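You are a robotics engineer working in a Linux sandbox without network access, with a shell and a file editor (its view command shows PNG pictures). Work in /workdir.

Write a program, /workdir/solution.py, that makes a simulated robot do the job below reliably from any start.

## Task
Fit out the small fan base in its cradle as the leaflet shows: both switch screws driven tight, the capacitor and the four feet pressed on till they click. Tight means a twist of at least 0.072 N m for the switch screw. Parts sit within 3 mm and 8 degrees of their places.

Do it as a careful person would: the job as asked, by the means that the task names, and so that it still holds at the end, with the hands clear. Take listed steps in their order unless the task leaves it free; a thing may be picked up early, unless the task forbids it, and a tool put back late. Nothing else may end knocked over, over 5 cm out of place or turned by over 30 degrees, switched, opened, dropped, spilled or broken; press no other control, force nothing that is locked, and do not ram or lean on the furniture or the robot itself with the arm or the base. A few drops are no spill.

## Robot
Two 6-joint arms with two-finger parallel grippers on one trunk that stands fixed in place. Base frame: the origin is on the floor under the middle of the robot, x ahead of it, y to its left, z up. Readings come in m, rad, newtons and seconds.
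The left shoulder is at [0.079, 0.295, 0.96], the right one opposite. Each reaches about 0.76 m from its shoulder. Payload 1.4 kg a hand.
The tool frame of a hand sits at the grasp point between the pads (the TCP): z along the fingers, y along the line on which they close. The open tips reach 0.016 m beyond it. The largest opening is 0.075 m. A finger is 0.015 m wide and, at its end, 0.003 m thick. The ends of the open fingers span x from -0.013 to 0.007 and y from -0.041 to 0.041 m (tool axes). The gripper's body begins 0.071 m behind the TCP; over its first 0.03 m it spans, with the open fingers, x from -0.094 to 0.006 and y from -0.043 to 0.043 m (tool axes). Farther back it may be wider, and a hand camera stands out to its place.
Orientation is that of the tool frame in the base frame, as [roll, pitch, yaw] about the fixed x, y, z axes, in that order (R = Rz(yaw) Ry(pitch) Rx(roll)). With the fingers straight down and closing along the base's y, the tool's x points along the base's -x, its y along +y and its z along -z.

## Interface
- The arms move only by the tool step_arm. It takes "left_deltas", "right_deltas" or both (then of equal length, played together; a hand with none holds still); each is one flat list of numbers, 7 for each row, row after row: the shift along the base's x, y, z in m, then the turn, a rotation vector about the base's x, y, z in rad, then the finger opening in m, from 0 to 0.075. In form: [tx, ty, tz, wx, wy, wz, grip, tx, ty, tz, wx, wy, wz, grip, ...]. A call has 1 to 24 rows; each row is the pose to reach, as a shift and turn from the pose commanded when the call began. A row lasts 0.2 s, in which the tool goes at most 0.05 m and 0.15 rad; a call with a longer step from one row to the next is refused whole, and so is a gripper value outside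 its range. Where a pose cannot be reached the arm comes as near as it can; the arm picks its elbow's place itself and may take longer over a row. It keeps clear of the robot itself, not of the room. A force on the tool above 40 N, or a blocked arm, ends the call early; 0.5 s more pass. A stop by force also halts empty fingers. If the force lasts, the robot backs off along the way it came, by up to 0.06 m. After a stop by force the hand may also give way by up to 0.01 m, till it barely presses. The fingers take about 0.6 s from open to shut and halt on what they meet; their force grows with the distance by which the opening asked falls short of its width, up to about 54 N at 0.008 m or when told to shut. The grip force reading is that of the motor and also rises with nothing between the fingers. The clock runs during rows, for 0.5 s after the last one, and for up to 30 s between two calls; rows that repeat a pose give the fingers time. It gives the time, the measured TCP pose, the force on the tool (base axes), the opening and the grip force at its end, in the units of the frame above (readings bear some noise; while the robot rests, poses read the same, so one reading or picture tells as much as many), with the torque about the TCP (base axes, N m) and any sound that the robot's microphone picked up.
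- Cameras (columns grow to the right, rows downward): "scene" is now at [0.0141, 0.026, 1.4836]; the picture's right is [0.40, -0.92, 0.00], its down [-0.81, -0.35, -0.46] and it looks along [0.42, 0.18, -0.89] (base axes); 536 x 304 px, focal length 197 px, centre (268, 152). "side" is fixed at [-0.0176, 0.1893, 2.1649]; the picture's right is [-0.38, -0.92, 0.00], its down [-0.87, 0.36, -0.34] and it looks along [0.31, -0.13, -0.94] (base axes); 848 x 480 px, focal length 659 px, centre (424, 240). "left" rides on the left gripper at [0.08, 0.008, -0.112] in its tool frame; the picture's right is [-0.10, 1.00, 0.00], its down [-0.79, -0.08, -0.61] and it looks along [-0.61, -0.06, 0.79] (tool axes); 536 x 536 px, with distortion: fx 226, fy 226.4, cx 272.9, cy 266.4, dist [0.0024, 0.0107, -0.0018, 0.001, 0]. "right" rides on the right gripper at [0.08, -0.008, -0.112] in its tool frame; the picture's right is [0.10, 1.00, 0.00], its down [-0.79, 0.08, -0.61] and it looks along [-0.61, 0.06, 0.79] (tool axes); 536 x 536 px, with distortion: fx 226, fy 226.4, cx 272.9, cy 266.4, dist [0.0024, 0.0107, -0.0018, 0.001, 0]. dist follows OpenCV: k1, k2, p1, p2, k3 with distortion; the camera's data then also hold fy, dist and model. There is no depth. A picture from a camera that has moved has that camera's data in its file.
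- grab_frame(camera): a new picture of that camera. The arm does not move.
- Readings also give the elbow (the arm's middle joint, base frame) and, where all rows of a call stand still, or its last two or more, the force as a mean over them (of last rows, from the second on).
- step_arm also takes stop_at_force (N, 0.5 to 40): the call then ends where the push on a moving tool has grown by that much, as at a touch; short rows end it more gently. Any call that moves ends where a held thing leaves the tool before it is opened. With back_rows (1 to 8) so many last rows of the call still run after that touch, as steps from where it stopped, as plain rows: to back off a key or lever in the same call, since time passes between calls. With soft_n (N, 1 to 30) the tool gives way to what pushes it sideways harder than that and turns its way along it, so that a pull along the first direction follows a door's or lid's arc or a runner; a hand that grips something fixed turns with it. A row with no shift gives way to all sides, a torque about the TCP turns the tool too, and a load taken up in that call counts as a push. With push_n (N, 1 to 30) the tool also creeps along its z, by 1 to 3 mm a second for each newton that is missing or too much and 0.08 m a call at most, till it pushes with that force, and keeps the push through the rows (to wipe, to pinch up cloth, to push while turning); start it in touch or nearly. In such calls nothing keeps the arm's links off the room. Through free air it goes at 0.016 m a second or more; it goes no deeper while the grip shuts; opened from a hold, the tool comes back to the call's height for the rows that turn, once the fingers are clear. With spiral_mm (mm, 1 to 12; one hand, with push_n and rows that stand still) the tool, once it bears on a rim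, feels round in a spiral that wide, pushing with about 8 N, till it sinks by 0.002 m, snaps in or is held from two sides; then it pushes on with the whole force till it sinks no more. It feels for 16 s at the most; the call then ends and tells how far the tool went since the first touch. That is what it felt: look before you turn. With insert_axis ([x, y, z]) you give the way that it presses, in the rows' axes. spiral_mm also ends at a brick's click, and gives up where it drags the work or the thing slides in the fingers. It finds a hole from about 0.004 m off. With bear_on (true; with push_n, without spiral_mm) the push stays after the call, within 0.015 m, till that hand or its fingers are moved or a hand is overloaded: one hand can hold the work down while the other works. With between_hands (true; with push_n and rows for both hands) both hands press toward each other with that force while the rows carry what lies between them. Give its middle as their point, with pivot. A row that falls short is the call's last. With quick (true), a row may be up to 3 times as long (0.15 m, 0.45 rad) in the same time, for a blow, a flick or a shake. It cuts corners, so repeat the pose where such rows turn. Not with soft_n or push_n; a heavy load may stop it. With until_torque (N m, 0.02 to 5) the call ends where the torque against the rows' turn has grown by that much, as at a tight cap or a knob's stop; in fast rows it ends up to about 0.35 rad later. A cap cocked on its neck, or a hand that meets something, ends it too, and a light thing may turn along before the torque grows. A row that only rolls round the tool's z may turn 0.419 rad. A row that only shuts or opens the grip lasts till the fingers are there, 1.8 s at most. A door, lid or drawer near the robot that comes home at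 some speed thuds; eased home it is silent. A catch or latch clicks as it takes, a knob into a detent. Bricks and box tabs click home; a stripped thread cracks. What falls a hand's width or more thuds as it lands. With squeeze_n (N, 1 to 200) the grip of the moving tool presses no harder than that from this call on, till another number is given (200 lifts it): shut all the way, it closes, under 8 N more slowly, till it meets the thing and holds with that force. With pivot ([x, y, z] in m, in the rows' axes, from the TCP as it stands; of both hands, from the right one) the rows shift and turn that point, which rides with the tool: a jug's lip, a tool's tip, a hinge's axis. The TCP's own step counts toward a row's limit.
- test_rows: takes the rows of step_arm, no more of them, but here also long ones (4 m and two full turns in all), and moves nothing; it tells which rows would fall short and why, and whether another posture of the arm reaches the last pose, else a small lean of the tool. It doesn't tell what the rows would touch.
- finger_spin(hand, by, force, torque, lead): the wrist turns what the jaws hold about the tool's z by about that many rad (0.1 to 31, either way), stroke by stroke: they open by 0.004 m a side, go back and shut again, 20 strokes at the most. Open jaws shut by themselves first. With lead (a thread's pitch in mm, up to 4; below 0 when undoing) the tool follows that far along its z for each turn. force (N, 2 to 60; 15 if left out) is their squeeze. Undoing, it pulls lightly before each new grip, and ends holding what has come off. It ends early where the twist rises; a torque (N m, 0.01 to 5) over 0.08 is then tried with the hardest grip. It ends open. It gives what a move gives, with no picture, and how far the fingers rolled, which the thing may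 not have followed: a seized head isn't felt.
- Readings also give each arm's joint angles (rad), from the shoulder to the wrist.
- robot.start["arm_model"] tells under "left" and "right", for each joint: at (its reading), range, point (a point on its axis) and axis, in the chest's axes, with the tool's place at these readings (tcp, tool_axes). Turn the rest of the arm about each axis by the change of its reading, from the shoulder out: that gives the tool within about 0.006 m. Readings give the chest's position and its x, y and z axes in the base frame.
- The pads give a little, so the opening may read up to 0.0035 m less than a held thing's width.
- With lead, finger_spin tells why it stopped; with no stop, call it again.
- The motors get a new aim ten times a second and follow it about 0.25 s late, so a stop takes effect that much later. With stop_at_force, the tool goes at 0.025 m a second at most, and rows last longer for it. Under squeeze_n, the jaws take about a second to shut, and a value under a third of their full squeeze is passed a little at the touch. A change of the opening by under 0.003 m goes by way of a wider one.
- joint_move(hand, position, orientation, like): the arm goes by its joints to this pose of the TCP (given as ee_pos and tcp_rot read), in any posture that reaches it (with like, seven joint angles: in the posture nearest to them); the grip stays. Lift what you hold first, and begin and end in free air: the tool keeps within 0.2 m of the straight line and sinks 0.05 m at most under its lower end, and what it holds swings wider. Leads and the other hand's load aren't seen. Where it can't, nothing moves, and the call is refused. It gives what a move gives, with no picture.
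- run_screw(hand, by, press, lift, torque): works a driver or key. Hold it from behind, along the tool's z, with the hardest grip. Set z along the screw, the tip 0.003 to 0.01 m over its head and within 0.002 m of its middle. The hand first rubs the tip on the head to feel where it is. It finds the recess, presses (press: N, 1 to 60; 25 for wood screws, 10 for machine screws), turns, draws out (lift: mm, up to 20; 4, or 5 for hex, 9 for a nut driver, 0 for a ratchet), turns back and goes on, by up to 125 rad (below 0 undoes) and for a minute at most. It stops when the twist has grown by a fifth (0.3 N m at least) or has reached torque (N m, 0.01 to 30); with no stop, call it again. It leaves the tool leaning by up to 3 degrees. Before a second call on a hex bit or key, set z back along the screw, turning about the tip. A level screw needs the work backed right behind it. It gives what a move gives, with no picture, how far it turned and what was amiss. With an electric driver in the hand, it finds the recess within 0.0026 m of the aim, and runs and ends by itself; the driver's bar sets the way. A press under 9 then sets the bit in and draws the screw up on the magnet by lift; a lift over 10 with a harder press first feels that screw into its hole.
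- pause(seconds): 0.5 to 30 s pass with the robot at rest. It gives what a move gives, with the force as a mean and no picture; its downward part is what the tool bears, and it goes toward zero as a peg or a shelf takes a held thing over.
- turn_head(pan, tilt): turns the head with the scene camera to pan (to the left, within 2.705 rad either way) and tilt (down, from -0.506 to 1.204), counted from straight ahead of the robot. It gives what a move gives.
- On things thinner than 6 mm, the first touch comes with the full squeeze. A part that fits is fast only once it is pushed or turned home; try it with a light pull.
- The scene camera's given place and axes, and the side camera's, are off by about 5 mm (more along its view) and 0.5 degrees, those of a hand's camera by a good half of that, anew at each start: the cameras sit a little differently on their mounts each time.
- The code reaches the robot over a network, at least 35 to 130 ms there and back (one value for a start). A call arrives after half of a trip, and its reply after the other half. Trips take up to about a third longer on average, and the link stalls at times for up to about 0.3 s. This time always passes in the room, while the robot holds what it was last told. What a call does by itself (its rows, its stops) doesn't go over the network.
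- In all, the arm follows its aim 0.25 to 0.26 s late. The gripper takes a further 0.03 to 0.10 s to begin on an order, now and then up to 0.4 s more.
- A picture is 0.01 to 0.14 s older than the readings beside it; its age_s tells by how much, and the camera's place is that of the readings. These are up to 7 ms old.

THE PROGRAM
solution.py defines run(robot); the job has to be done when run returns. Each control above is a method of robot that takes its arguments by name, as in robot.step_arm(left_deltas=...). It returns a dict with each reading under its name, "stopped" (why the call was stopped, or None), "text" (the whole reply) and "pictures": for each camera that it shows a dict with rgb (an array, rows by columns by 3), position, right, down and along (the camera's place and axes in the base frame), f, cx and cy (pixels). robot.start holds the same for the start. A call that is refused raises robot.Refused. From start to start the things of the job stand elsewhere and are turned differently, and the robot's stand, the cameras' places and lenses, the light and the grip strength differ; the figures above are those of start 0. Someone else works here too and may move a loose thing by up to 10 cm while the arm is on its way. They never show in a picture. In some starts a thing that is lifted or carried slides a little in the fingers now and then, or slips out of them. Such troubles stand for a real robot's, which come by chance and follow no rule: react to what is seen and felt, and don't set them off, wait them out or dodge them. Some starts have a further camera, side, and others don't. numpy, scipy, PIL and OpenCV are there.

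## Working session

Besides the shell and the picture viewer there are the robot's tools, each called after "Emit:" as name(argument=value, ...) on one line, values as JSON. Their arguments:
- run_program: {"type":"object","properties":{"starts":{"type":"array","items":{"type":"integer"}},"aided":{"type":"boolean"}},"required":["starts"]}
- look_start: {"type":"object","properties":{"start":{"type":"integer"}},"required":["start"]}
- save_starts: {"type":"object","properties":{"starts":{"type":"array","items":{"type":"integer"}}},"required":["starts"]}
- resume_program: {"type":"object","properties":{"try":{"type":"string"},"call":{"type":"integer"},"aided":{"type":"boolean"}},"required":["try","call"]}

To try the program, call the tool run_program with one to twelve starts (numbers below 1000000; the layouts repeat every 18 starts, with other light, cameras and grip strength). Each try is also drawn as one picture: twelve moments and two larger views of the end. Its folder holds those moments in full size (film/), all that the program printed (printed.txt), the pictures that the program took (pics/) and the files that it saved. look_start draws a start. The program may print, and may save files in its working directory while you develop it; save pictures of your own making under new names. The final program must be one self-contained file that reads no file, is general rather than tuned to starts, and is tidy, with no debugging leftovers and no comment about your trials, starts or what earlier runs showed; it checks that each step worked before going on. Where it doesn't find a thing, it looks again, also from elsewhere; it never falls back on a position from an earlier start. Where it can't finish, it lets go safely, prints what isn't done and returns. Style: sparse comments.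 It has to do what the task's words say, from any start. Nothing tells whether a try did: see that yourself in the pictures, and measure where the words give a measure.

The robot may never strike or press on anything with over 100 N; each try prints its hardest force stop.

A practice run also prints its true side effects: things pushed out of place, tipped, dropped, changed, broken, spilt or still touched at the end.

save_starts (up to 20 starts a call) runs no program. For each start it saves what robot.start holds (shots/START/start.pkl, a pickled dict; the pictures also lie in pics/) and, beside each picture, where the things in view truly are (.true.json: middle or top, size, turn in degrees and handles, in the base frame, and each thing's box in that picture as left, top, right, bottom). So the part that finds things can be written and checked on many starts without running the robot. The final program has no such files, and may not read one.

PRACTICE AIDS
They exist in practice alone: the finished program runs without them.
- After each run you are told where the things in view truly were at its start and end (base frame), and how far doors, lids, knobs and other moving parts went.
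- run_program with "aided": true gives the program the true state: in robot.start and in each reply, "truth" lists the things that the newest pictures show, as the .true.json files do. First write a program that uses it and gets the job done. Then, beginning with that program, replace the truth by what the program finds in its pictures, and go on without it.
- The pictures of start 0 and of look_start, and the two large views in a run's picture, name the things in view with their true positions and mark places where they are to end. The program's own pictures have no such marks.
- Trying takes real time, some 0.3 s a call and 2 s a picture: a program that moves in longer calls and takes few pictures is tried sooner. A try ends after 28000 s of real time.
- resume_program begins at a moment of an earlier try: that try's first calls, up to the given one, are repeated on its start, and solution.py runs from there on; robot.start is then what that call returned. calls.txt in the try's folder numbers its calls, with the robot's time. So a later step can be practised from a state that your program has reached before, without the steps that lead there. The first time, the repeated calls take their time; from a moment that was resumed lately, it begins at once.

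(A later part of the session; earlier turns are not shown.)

View /workdir/tmp/sheet0.png

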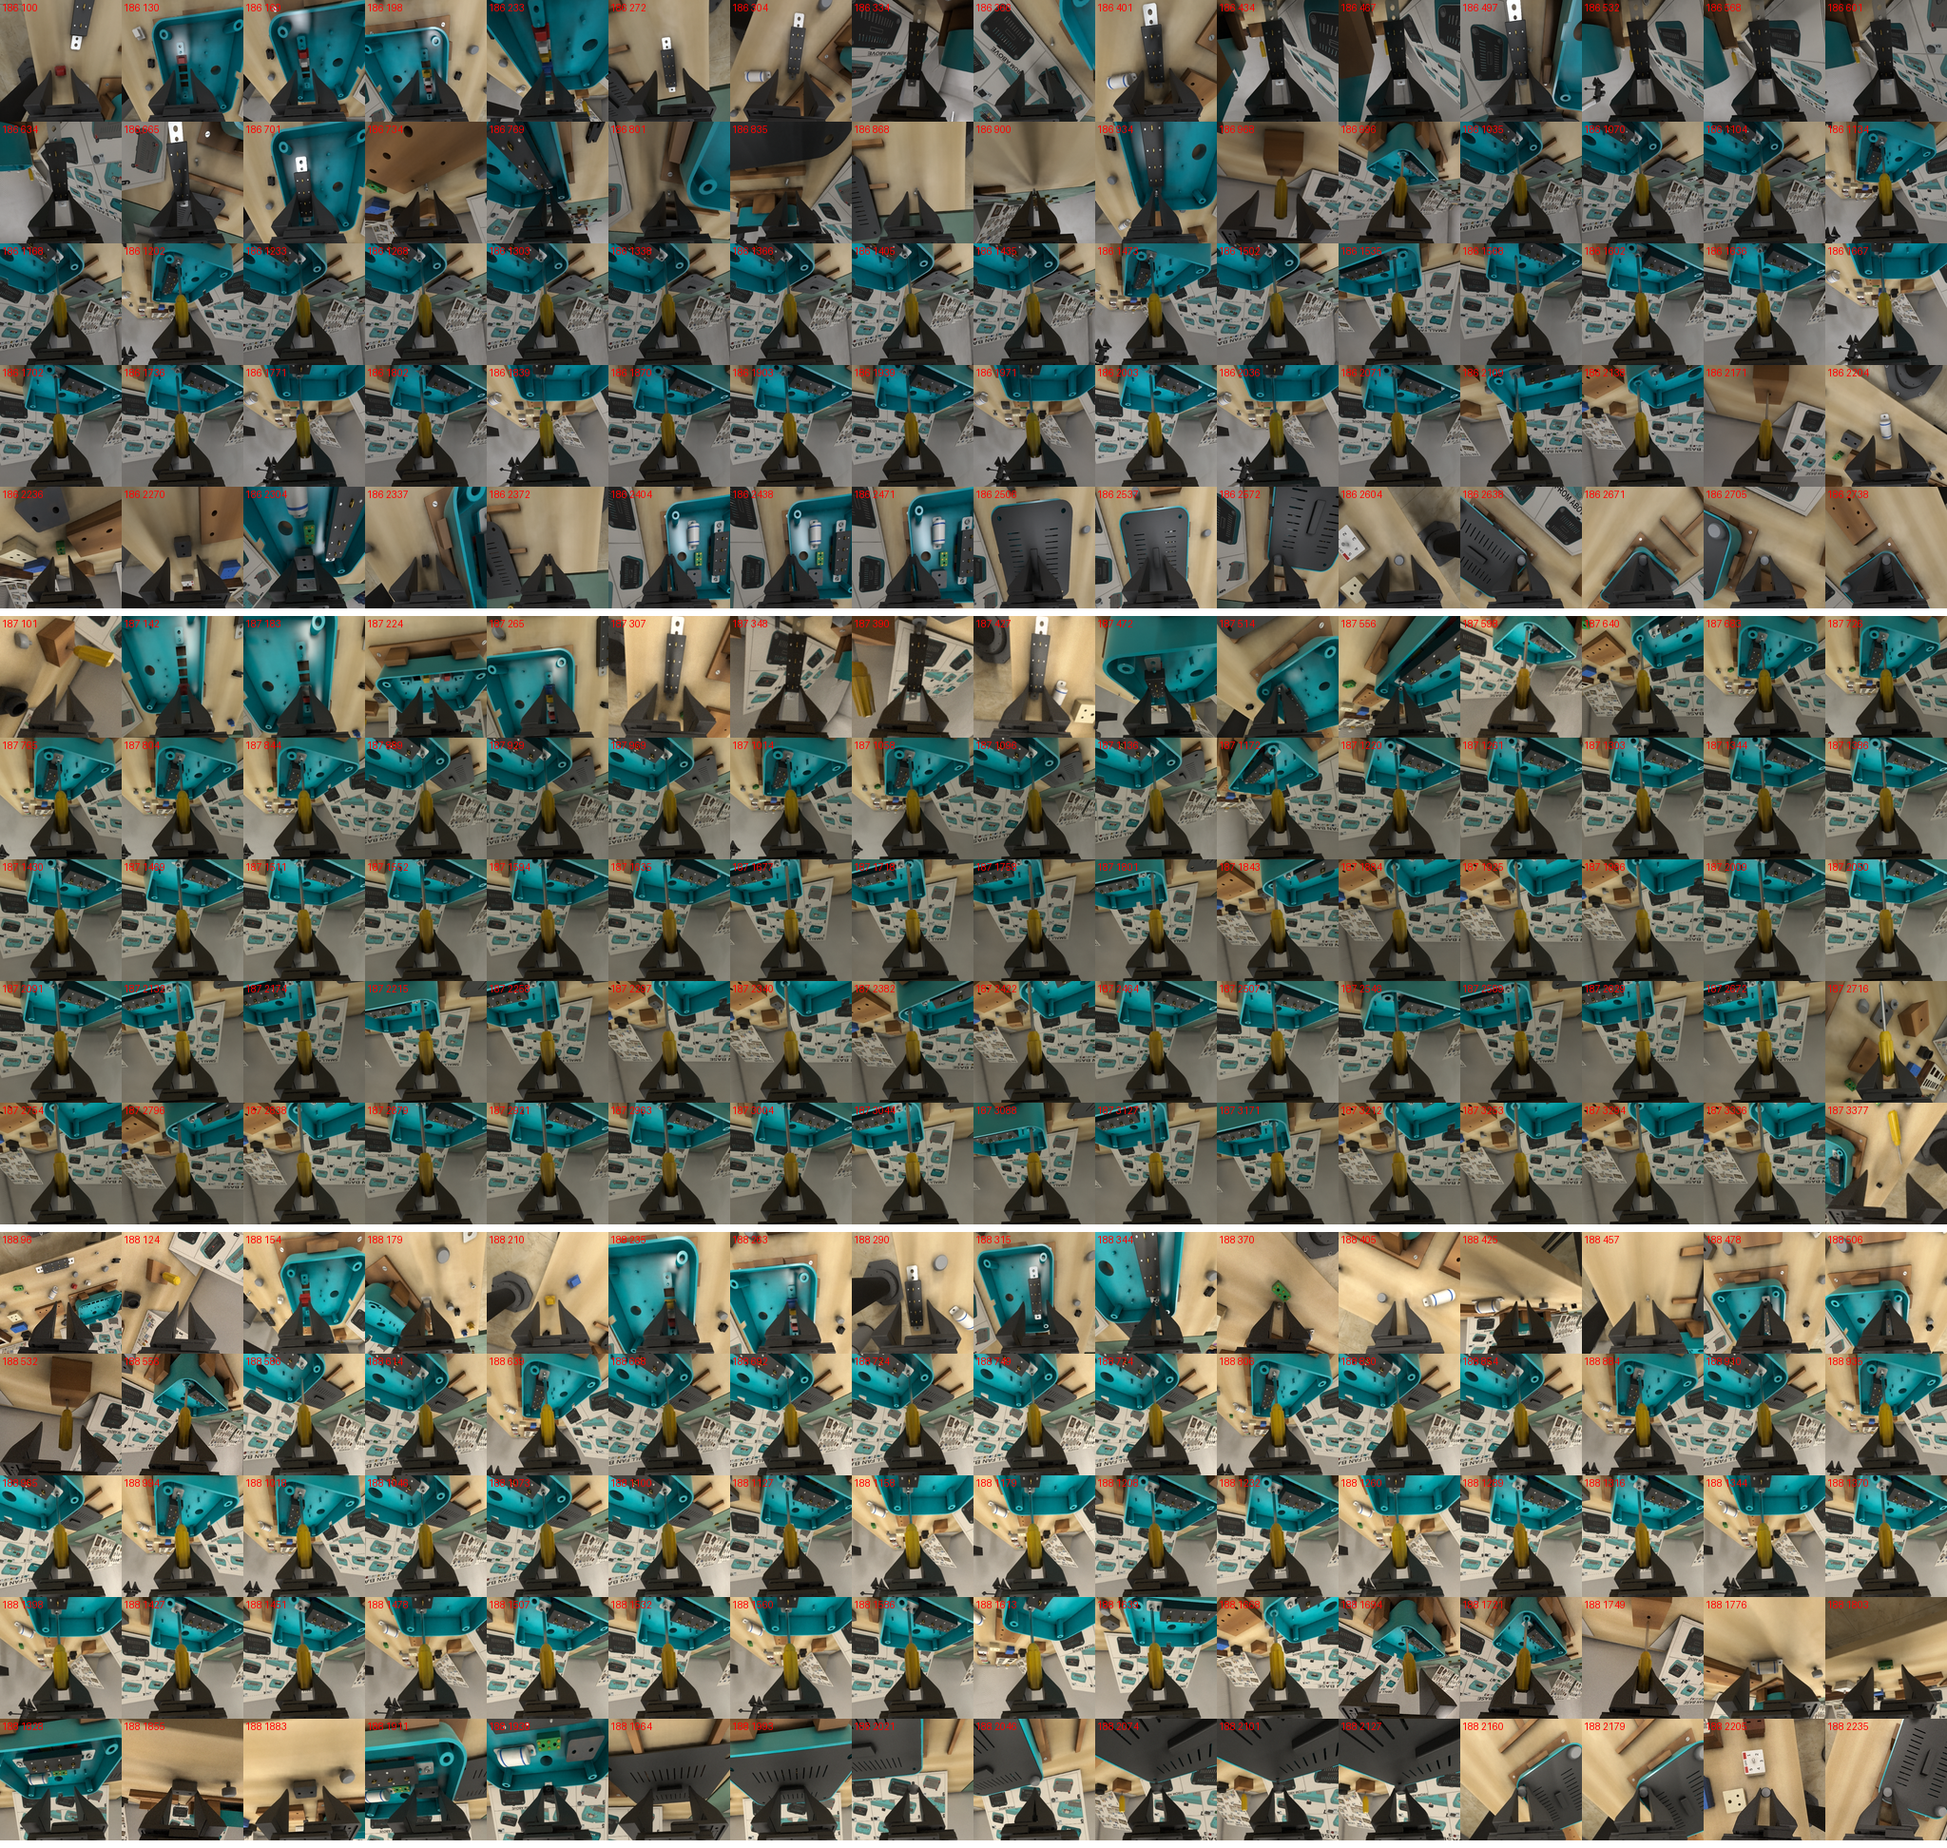

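View /workdir/tmp/sheet1.png

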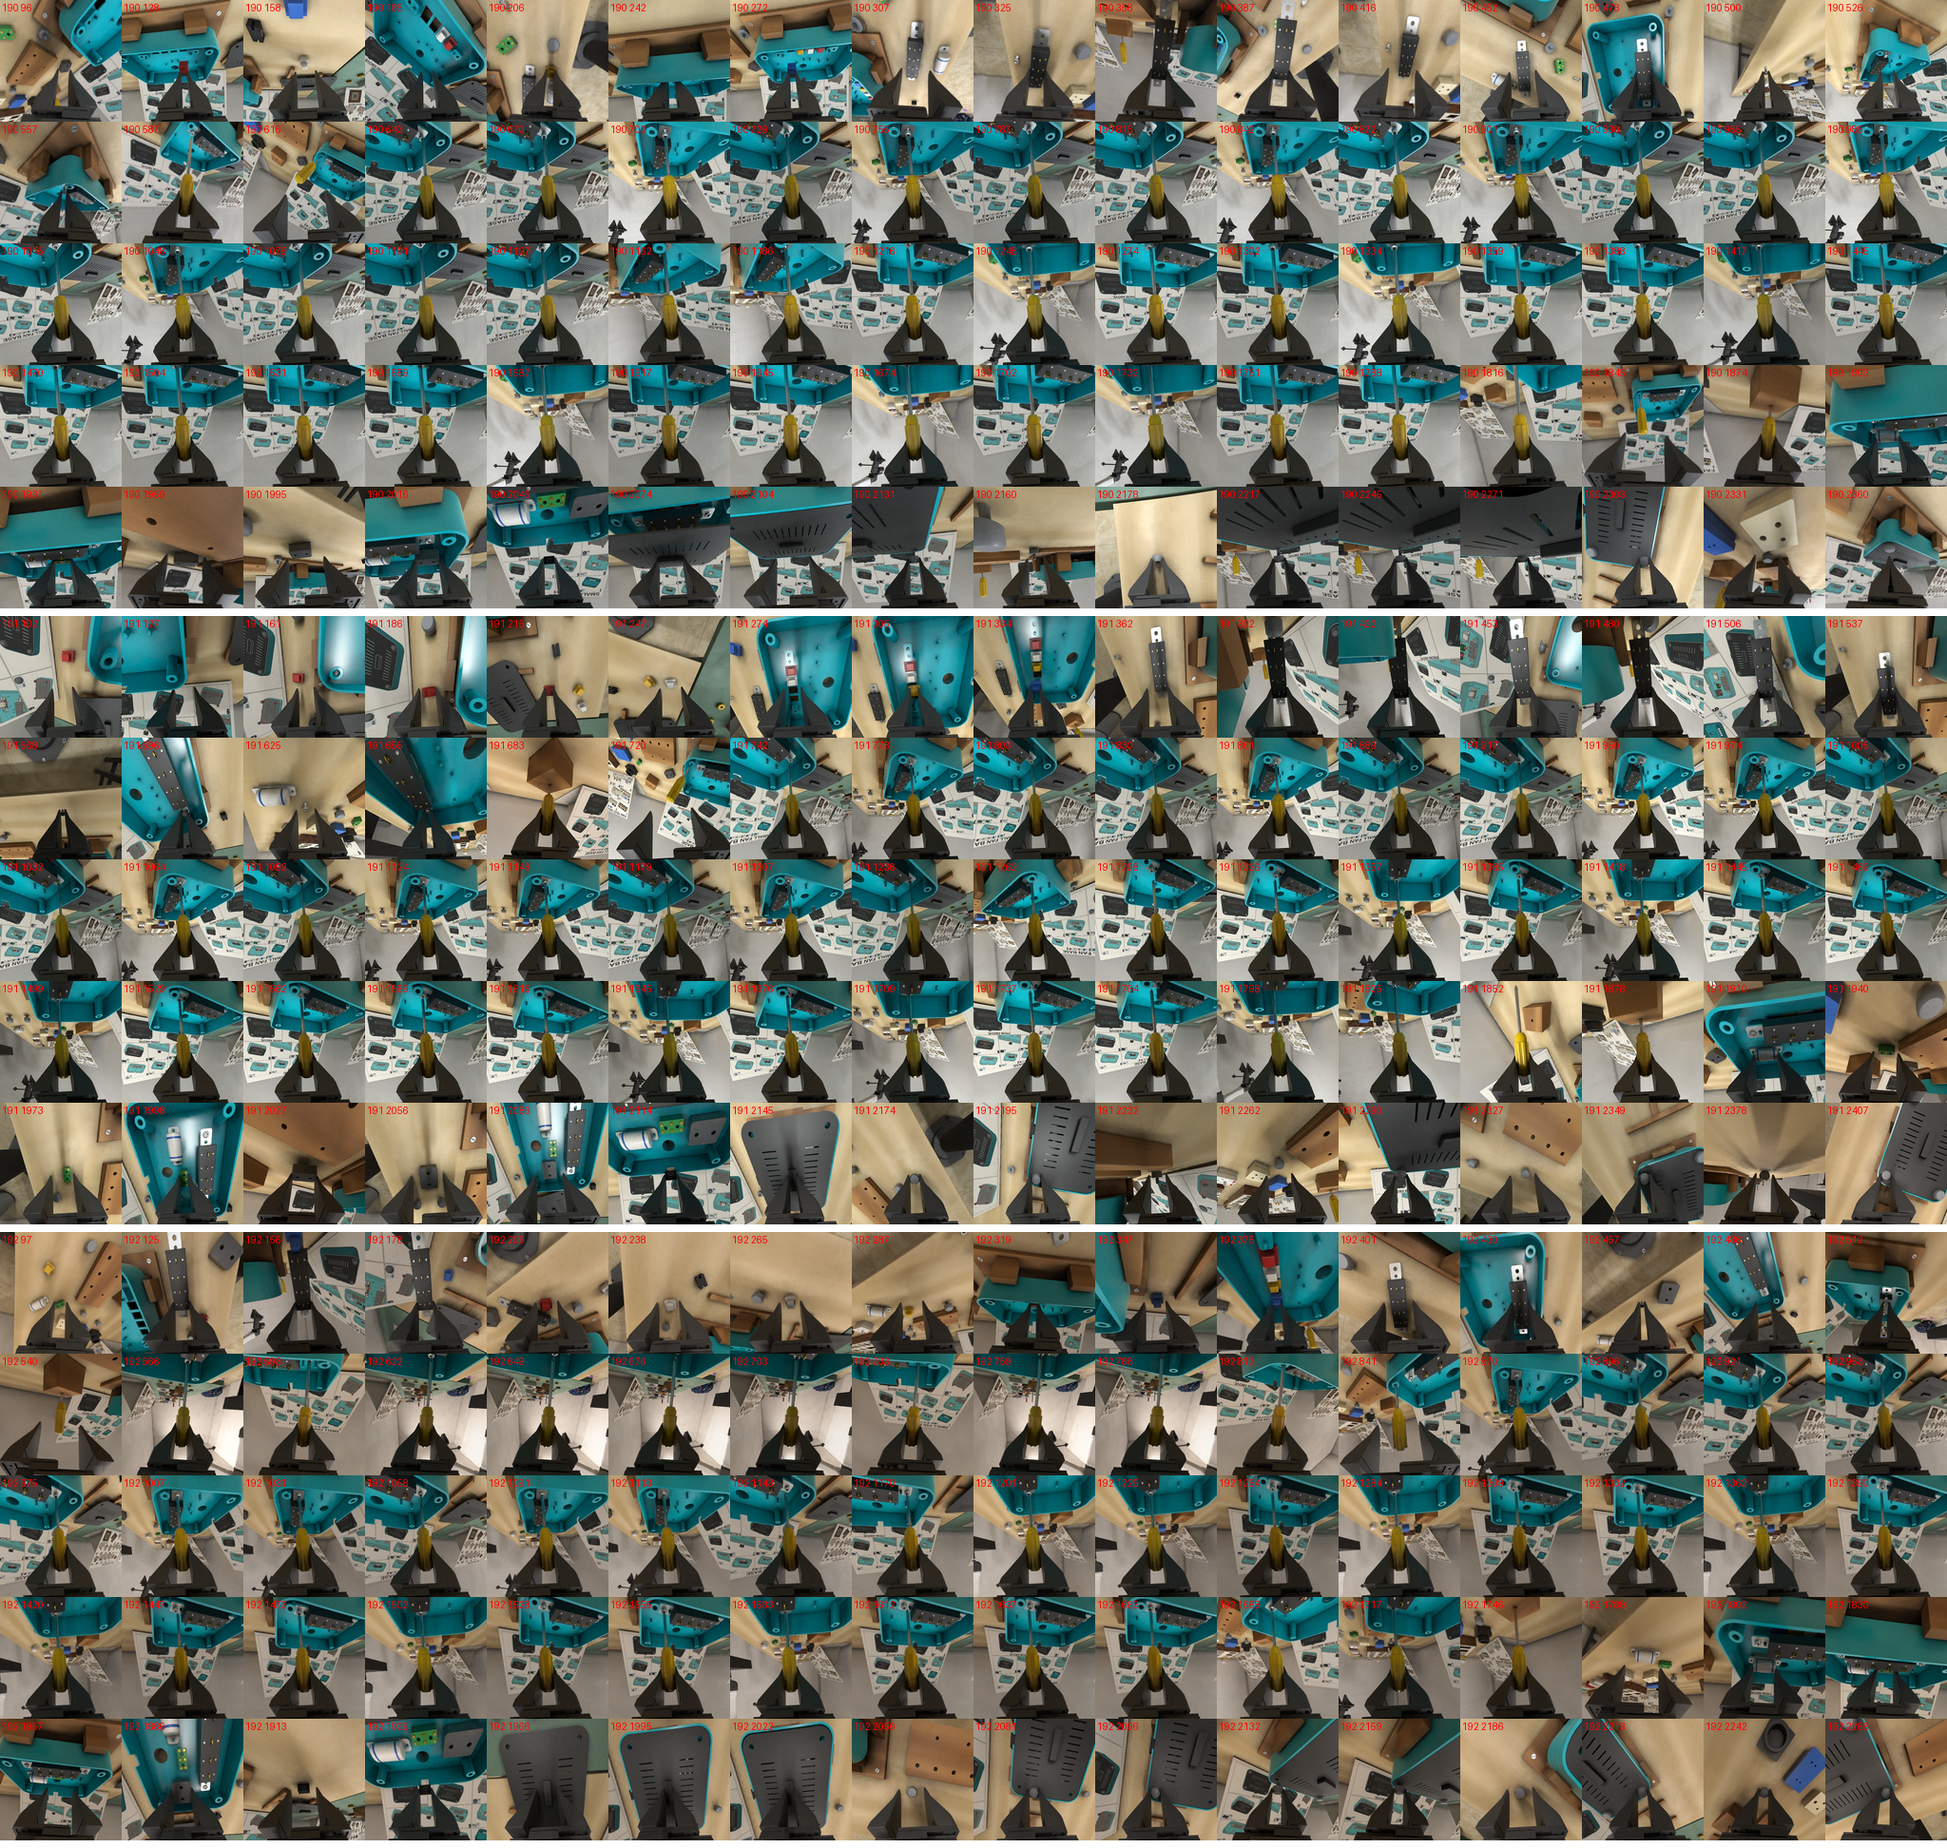

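View /workdir/tmp/sheet2.png

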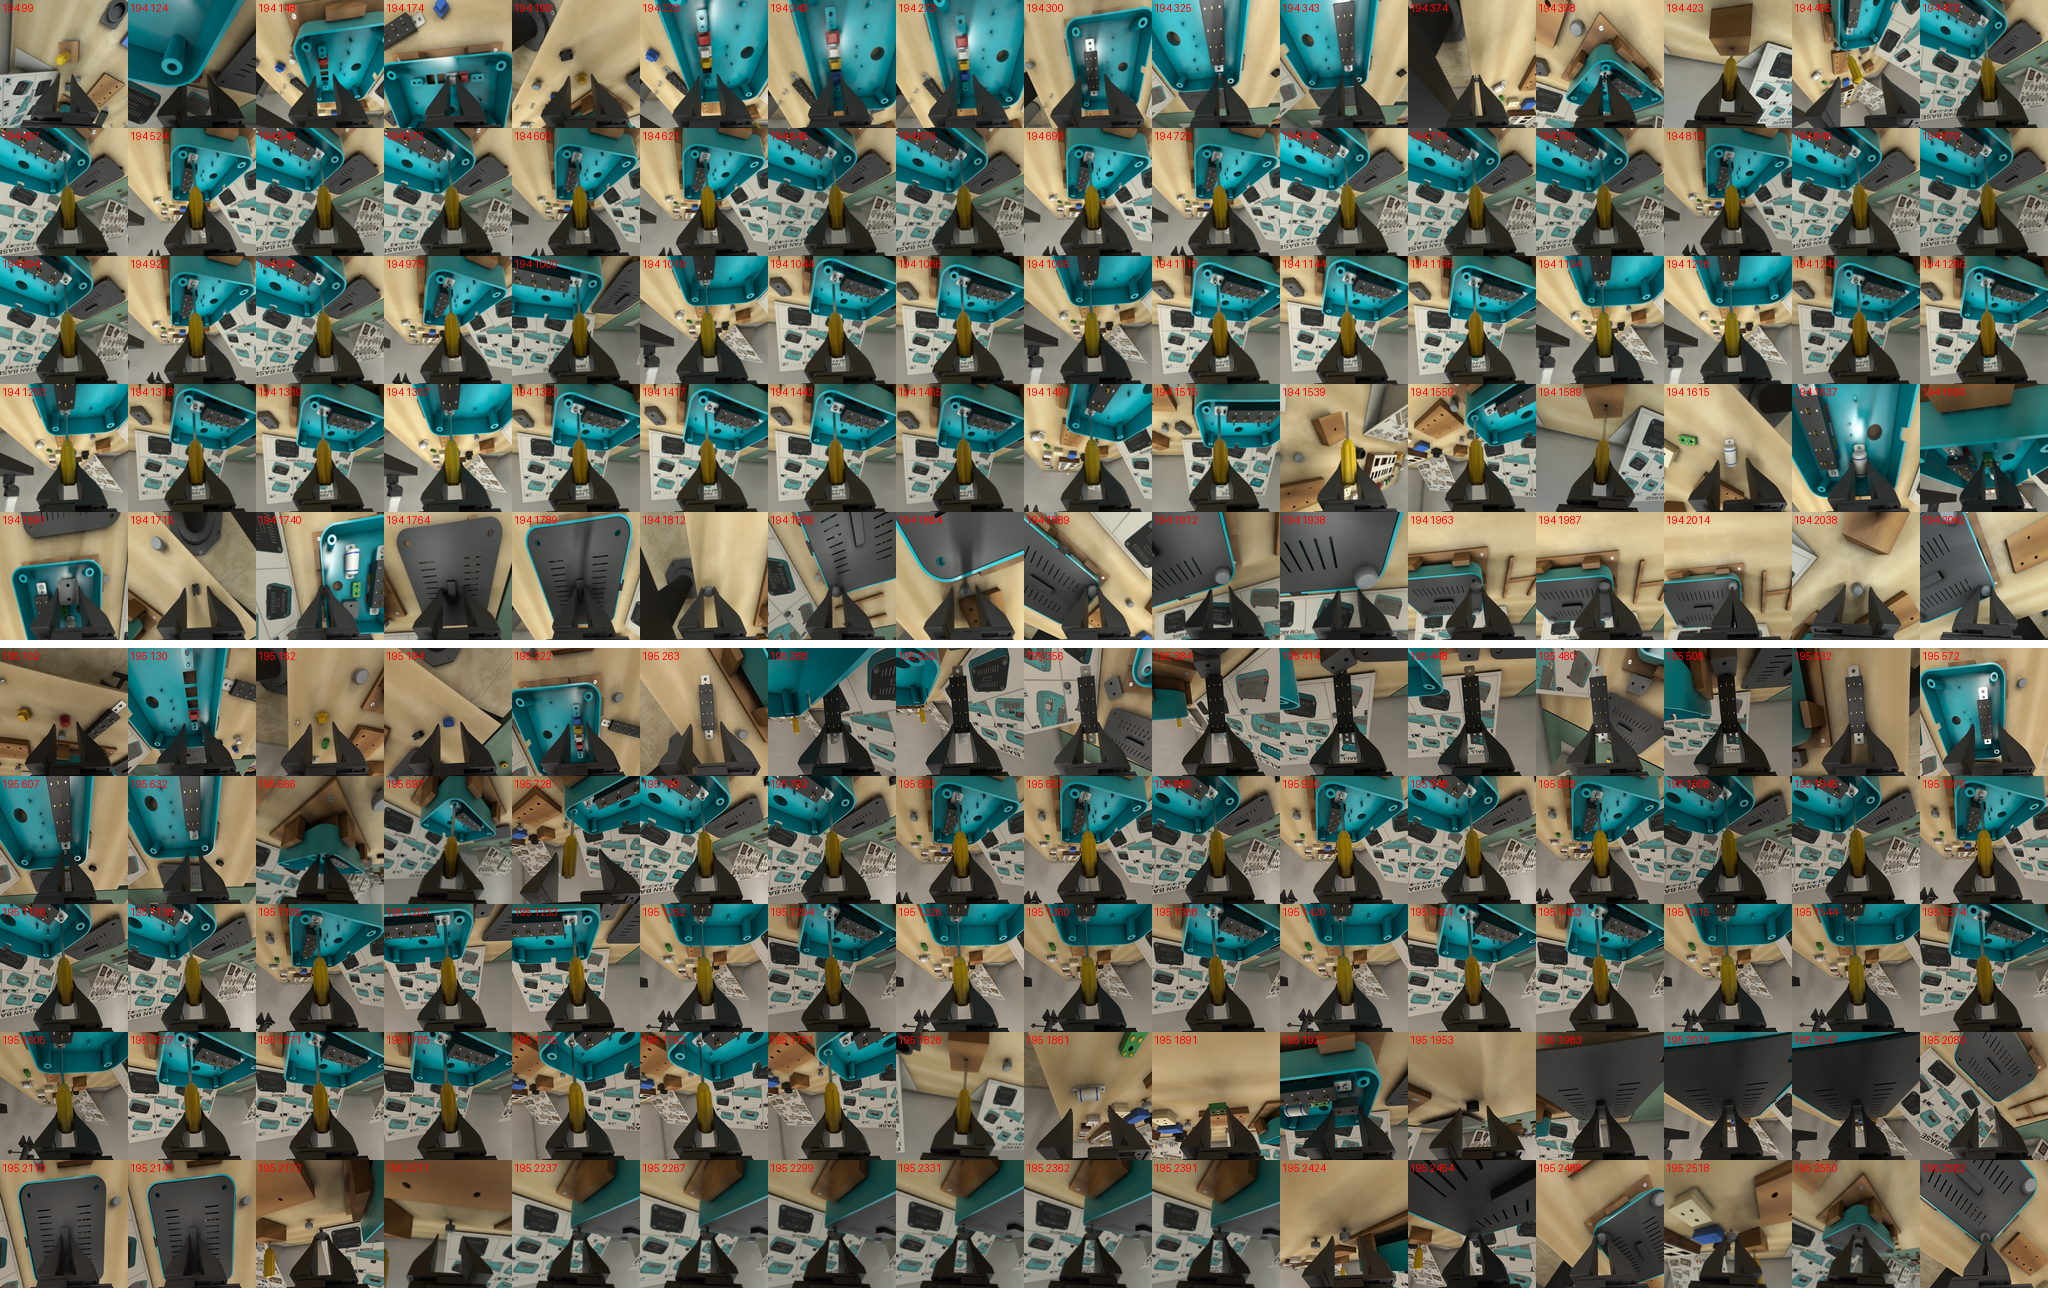

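View /workdir/tmp/sheet3.png

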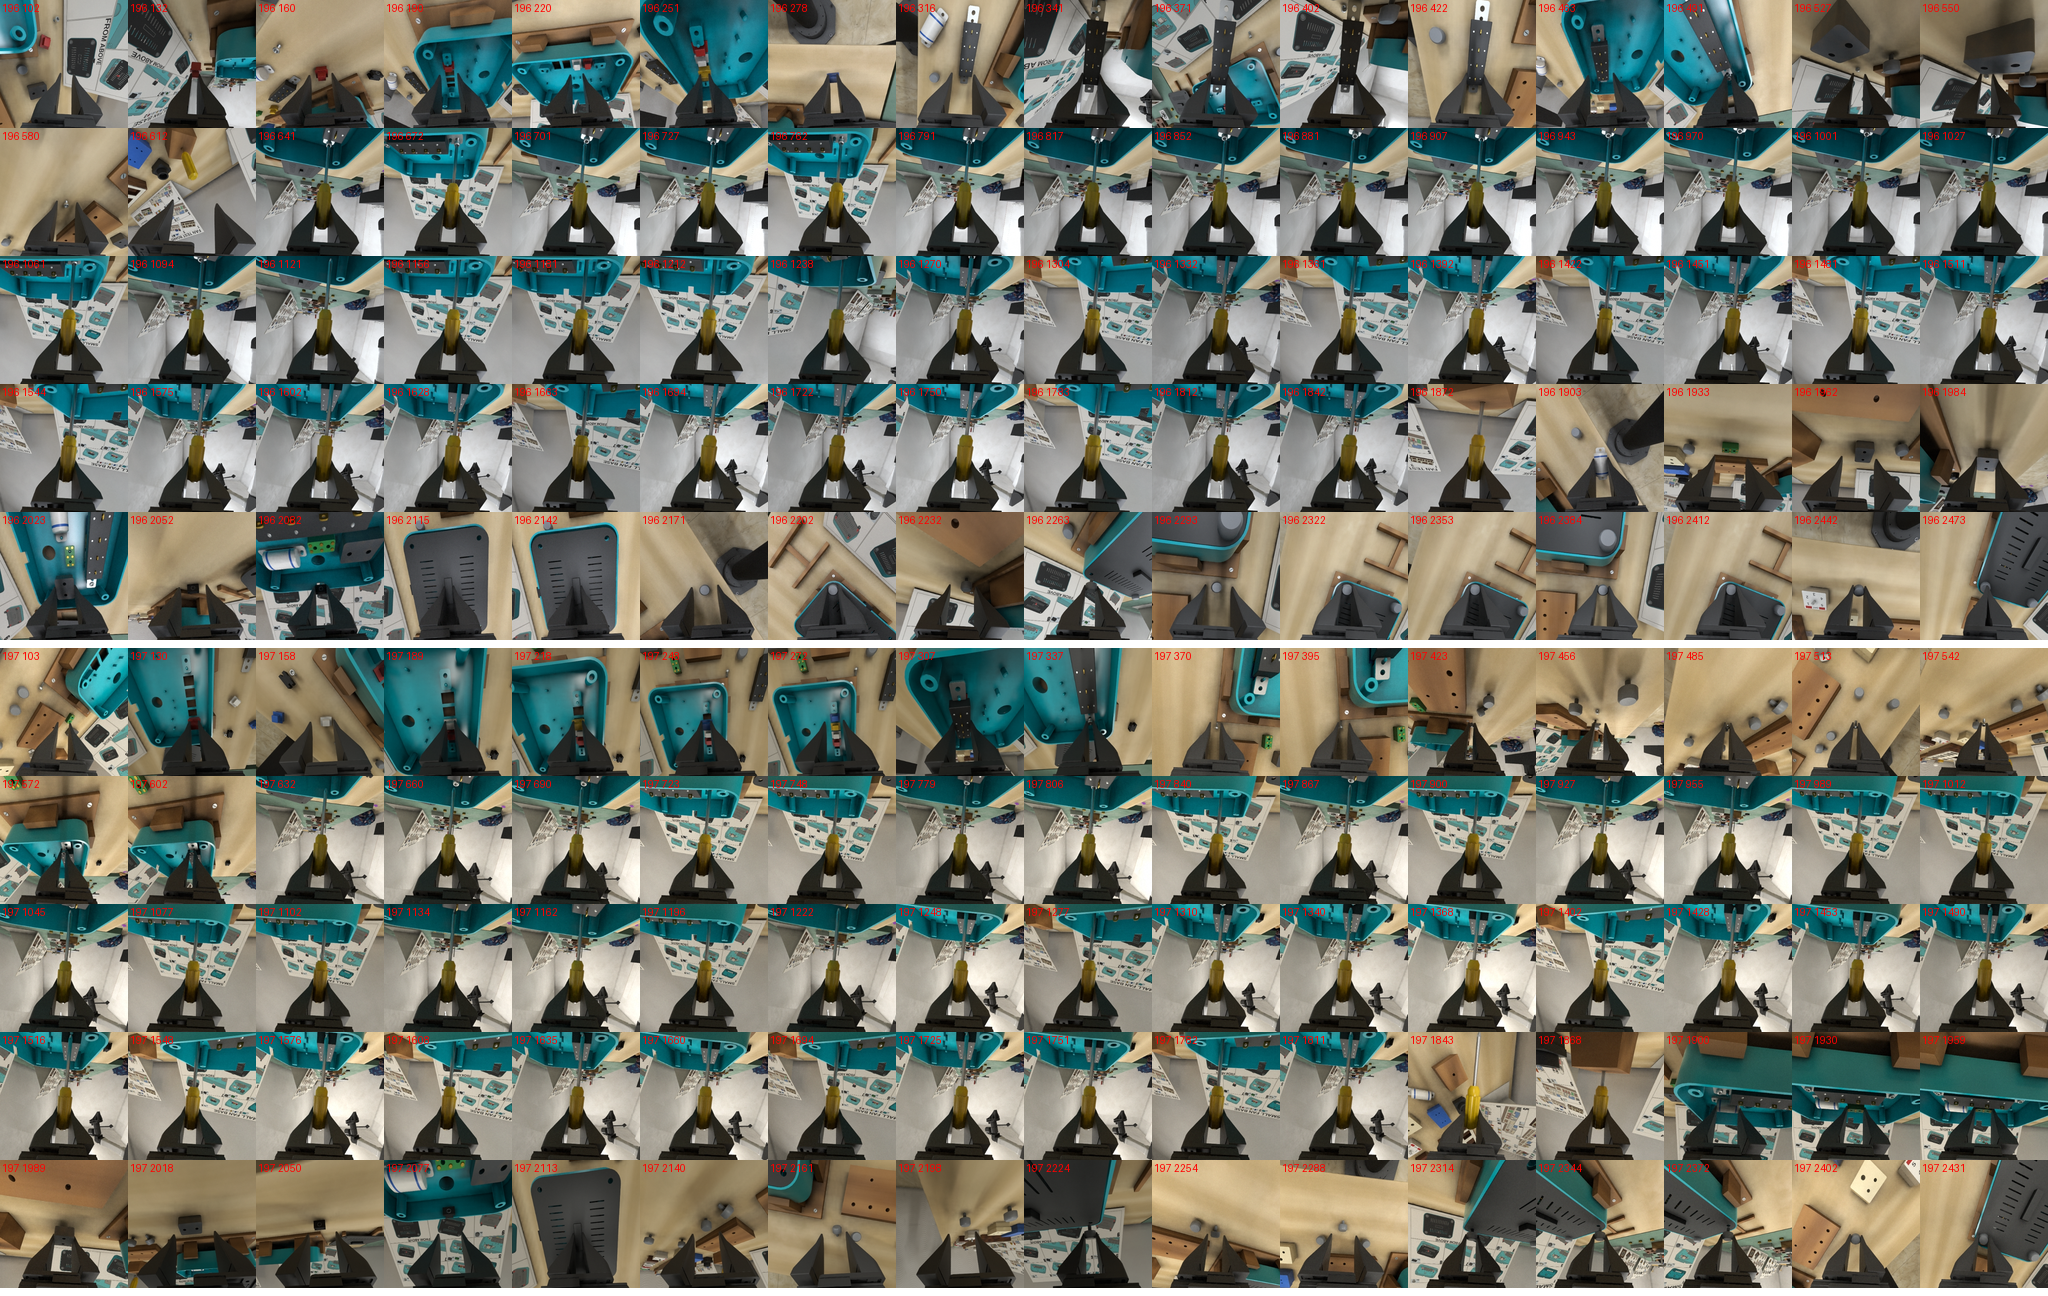

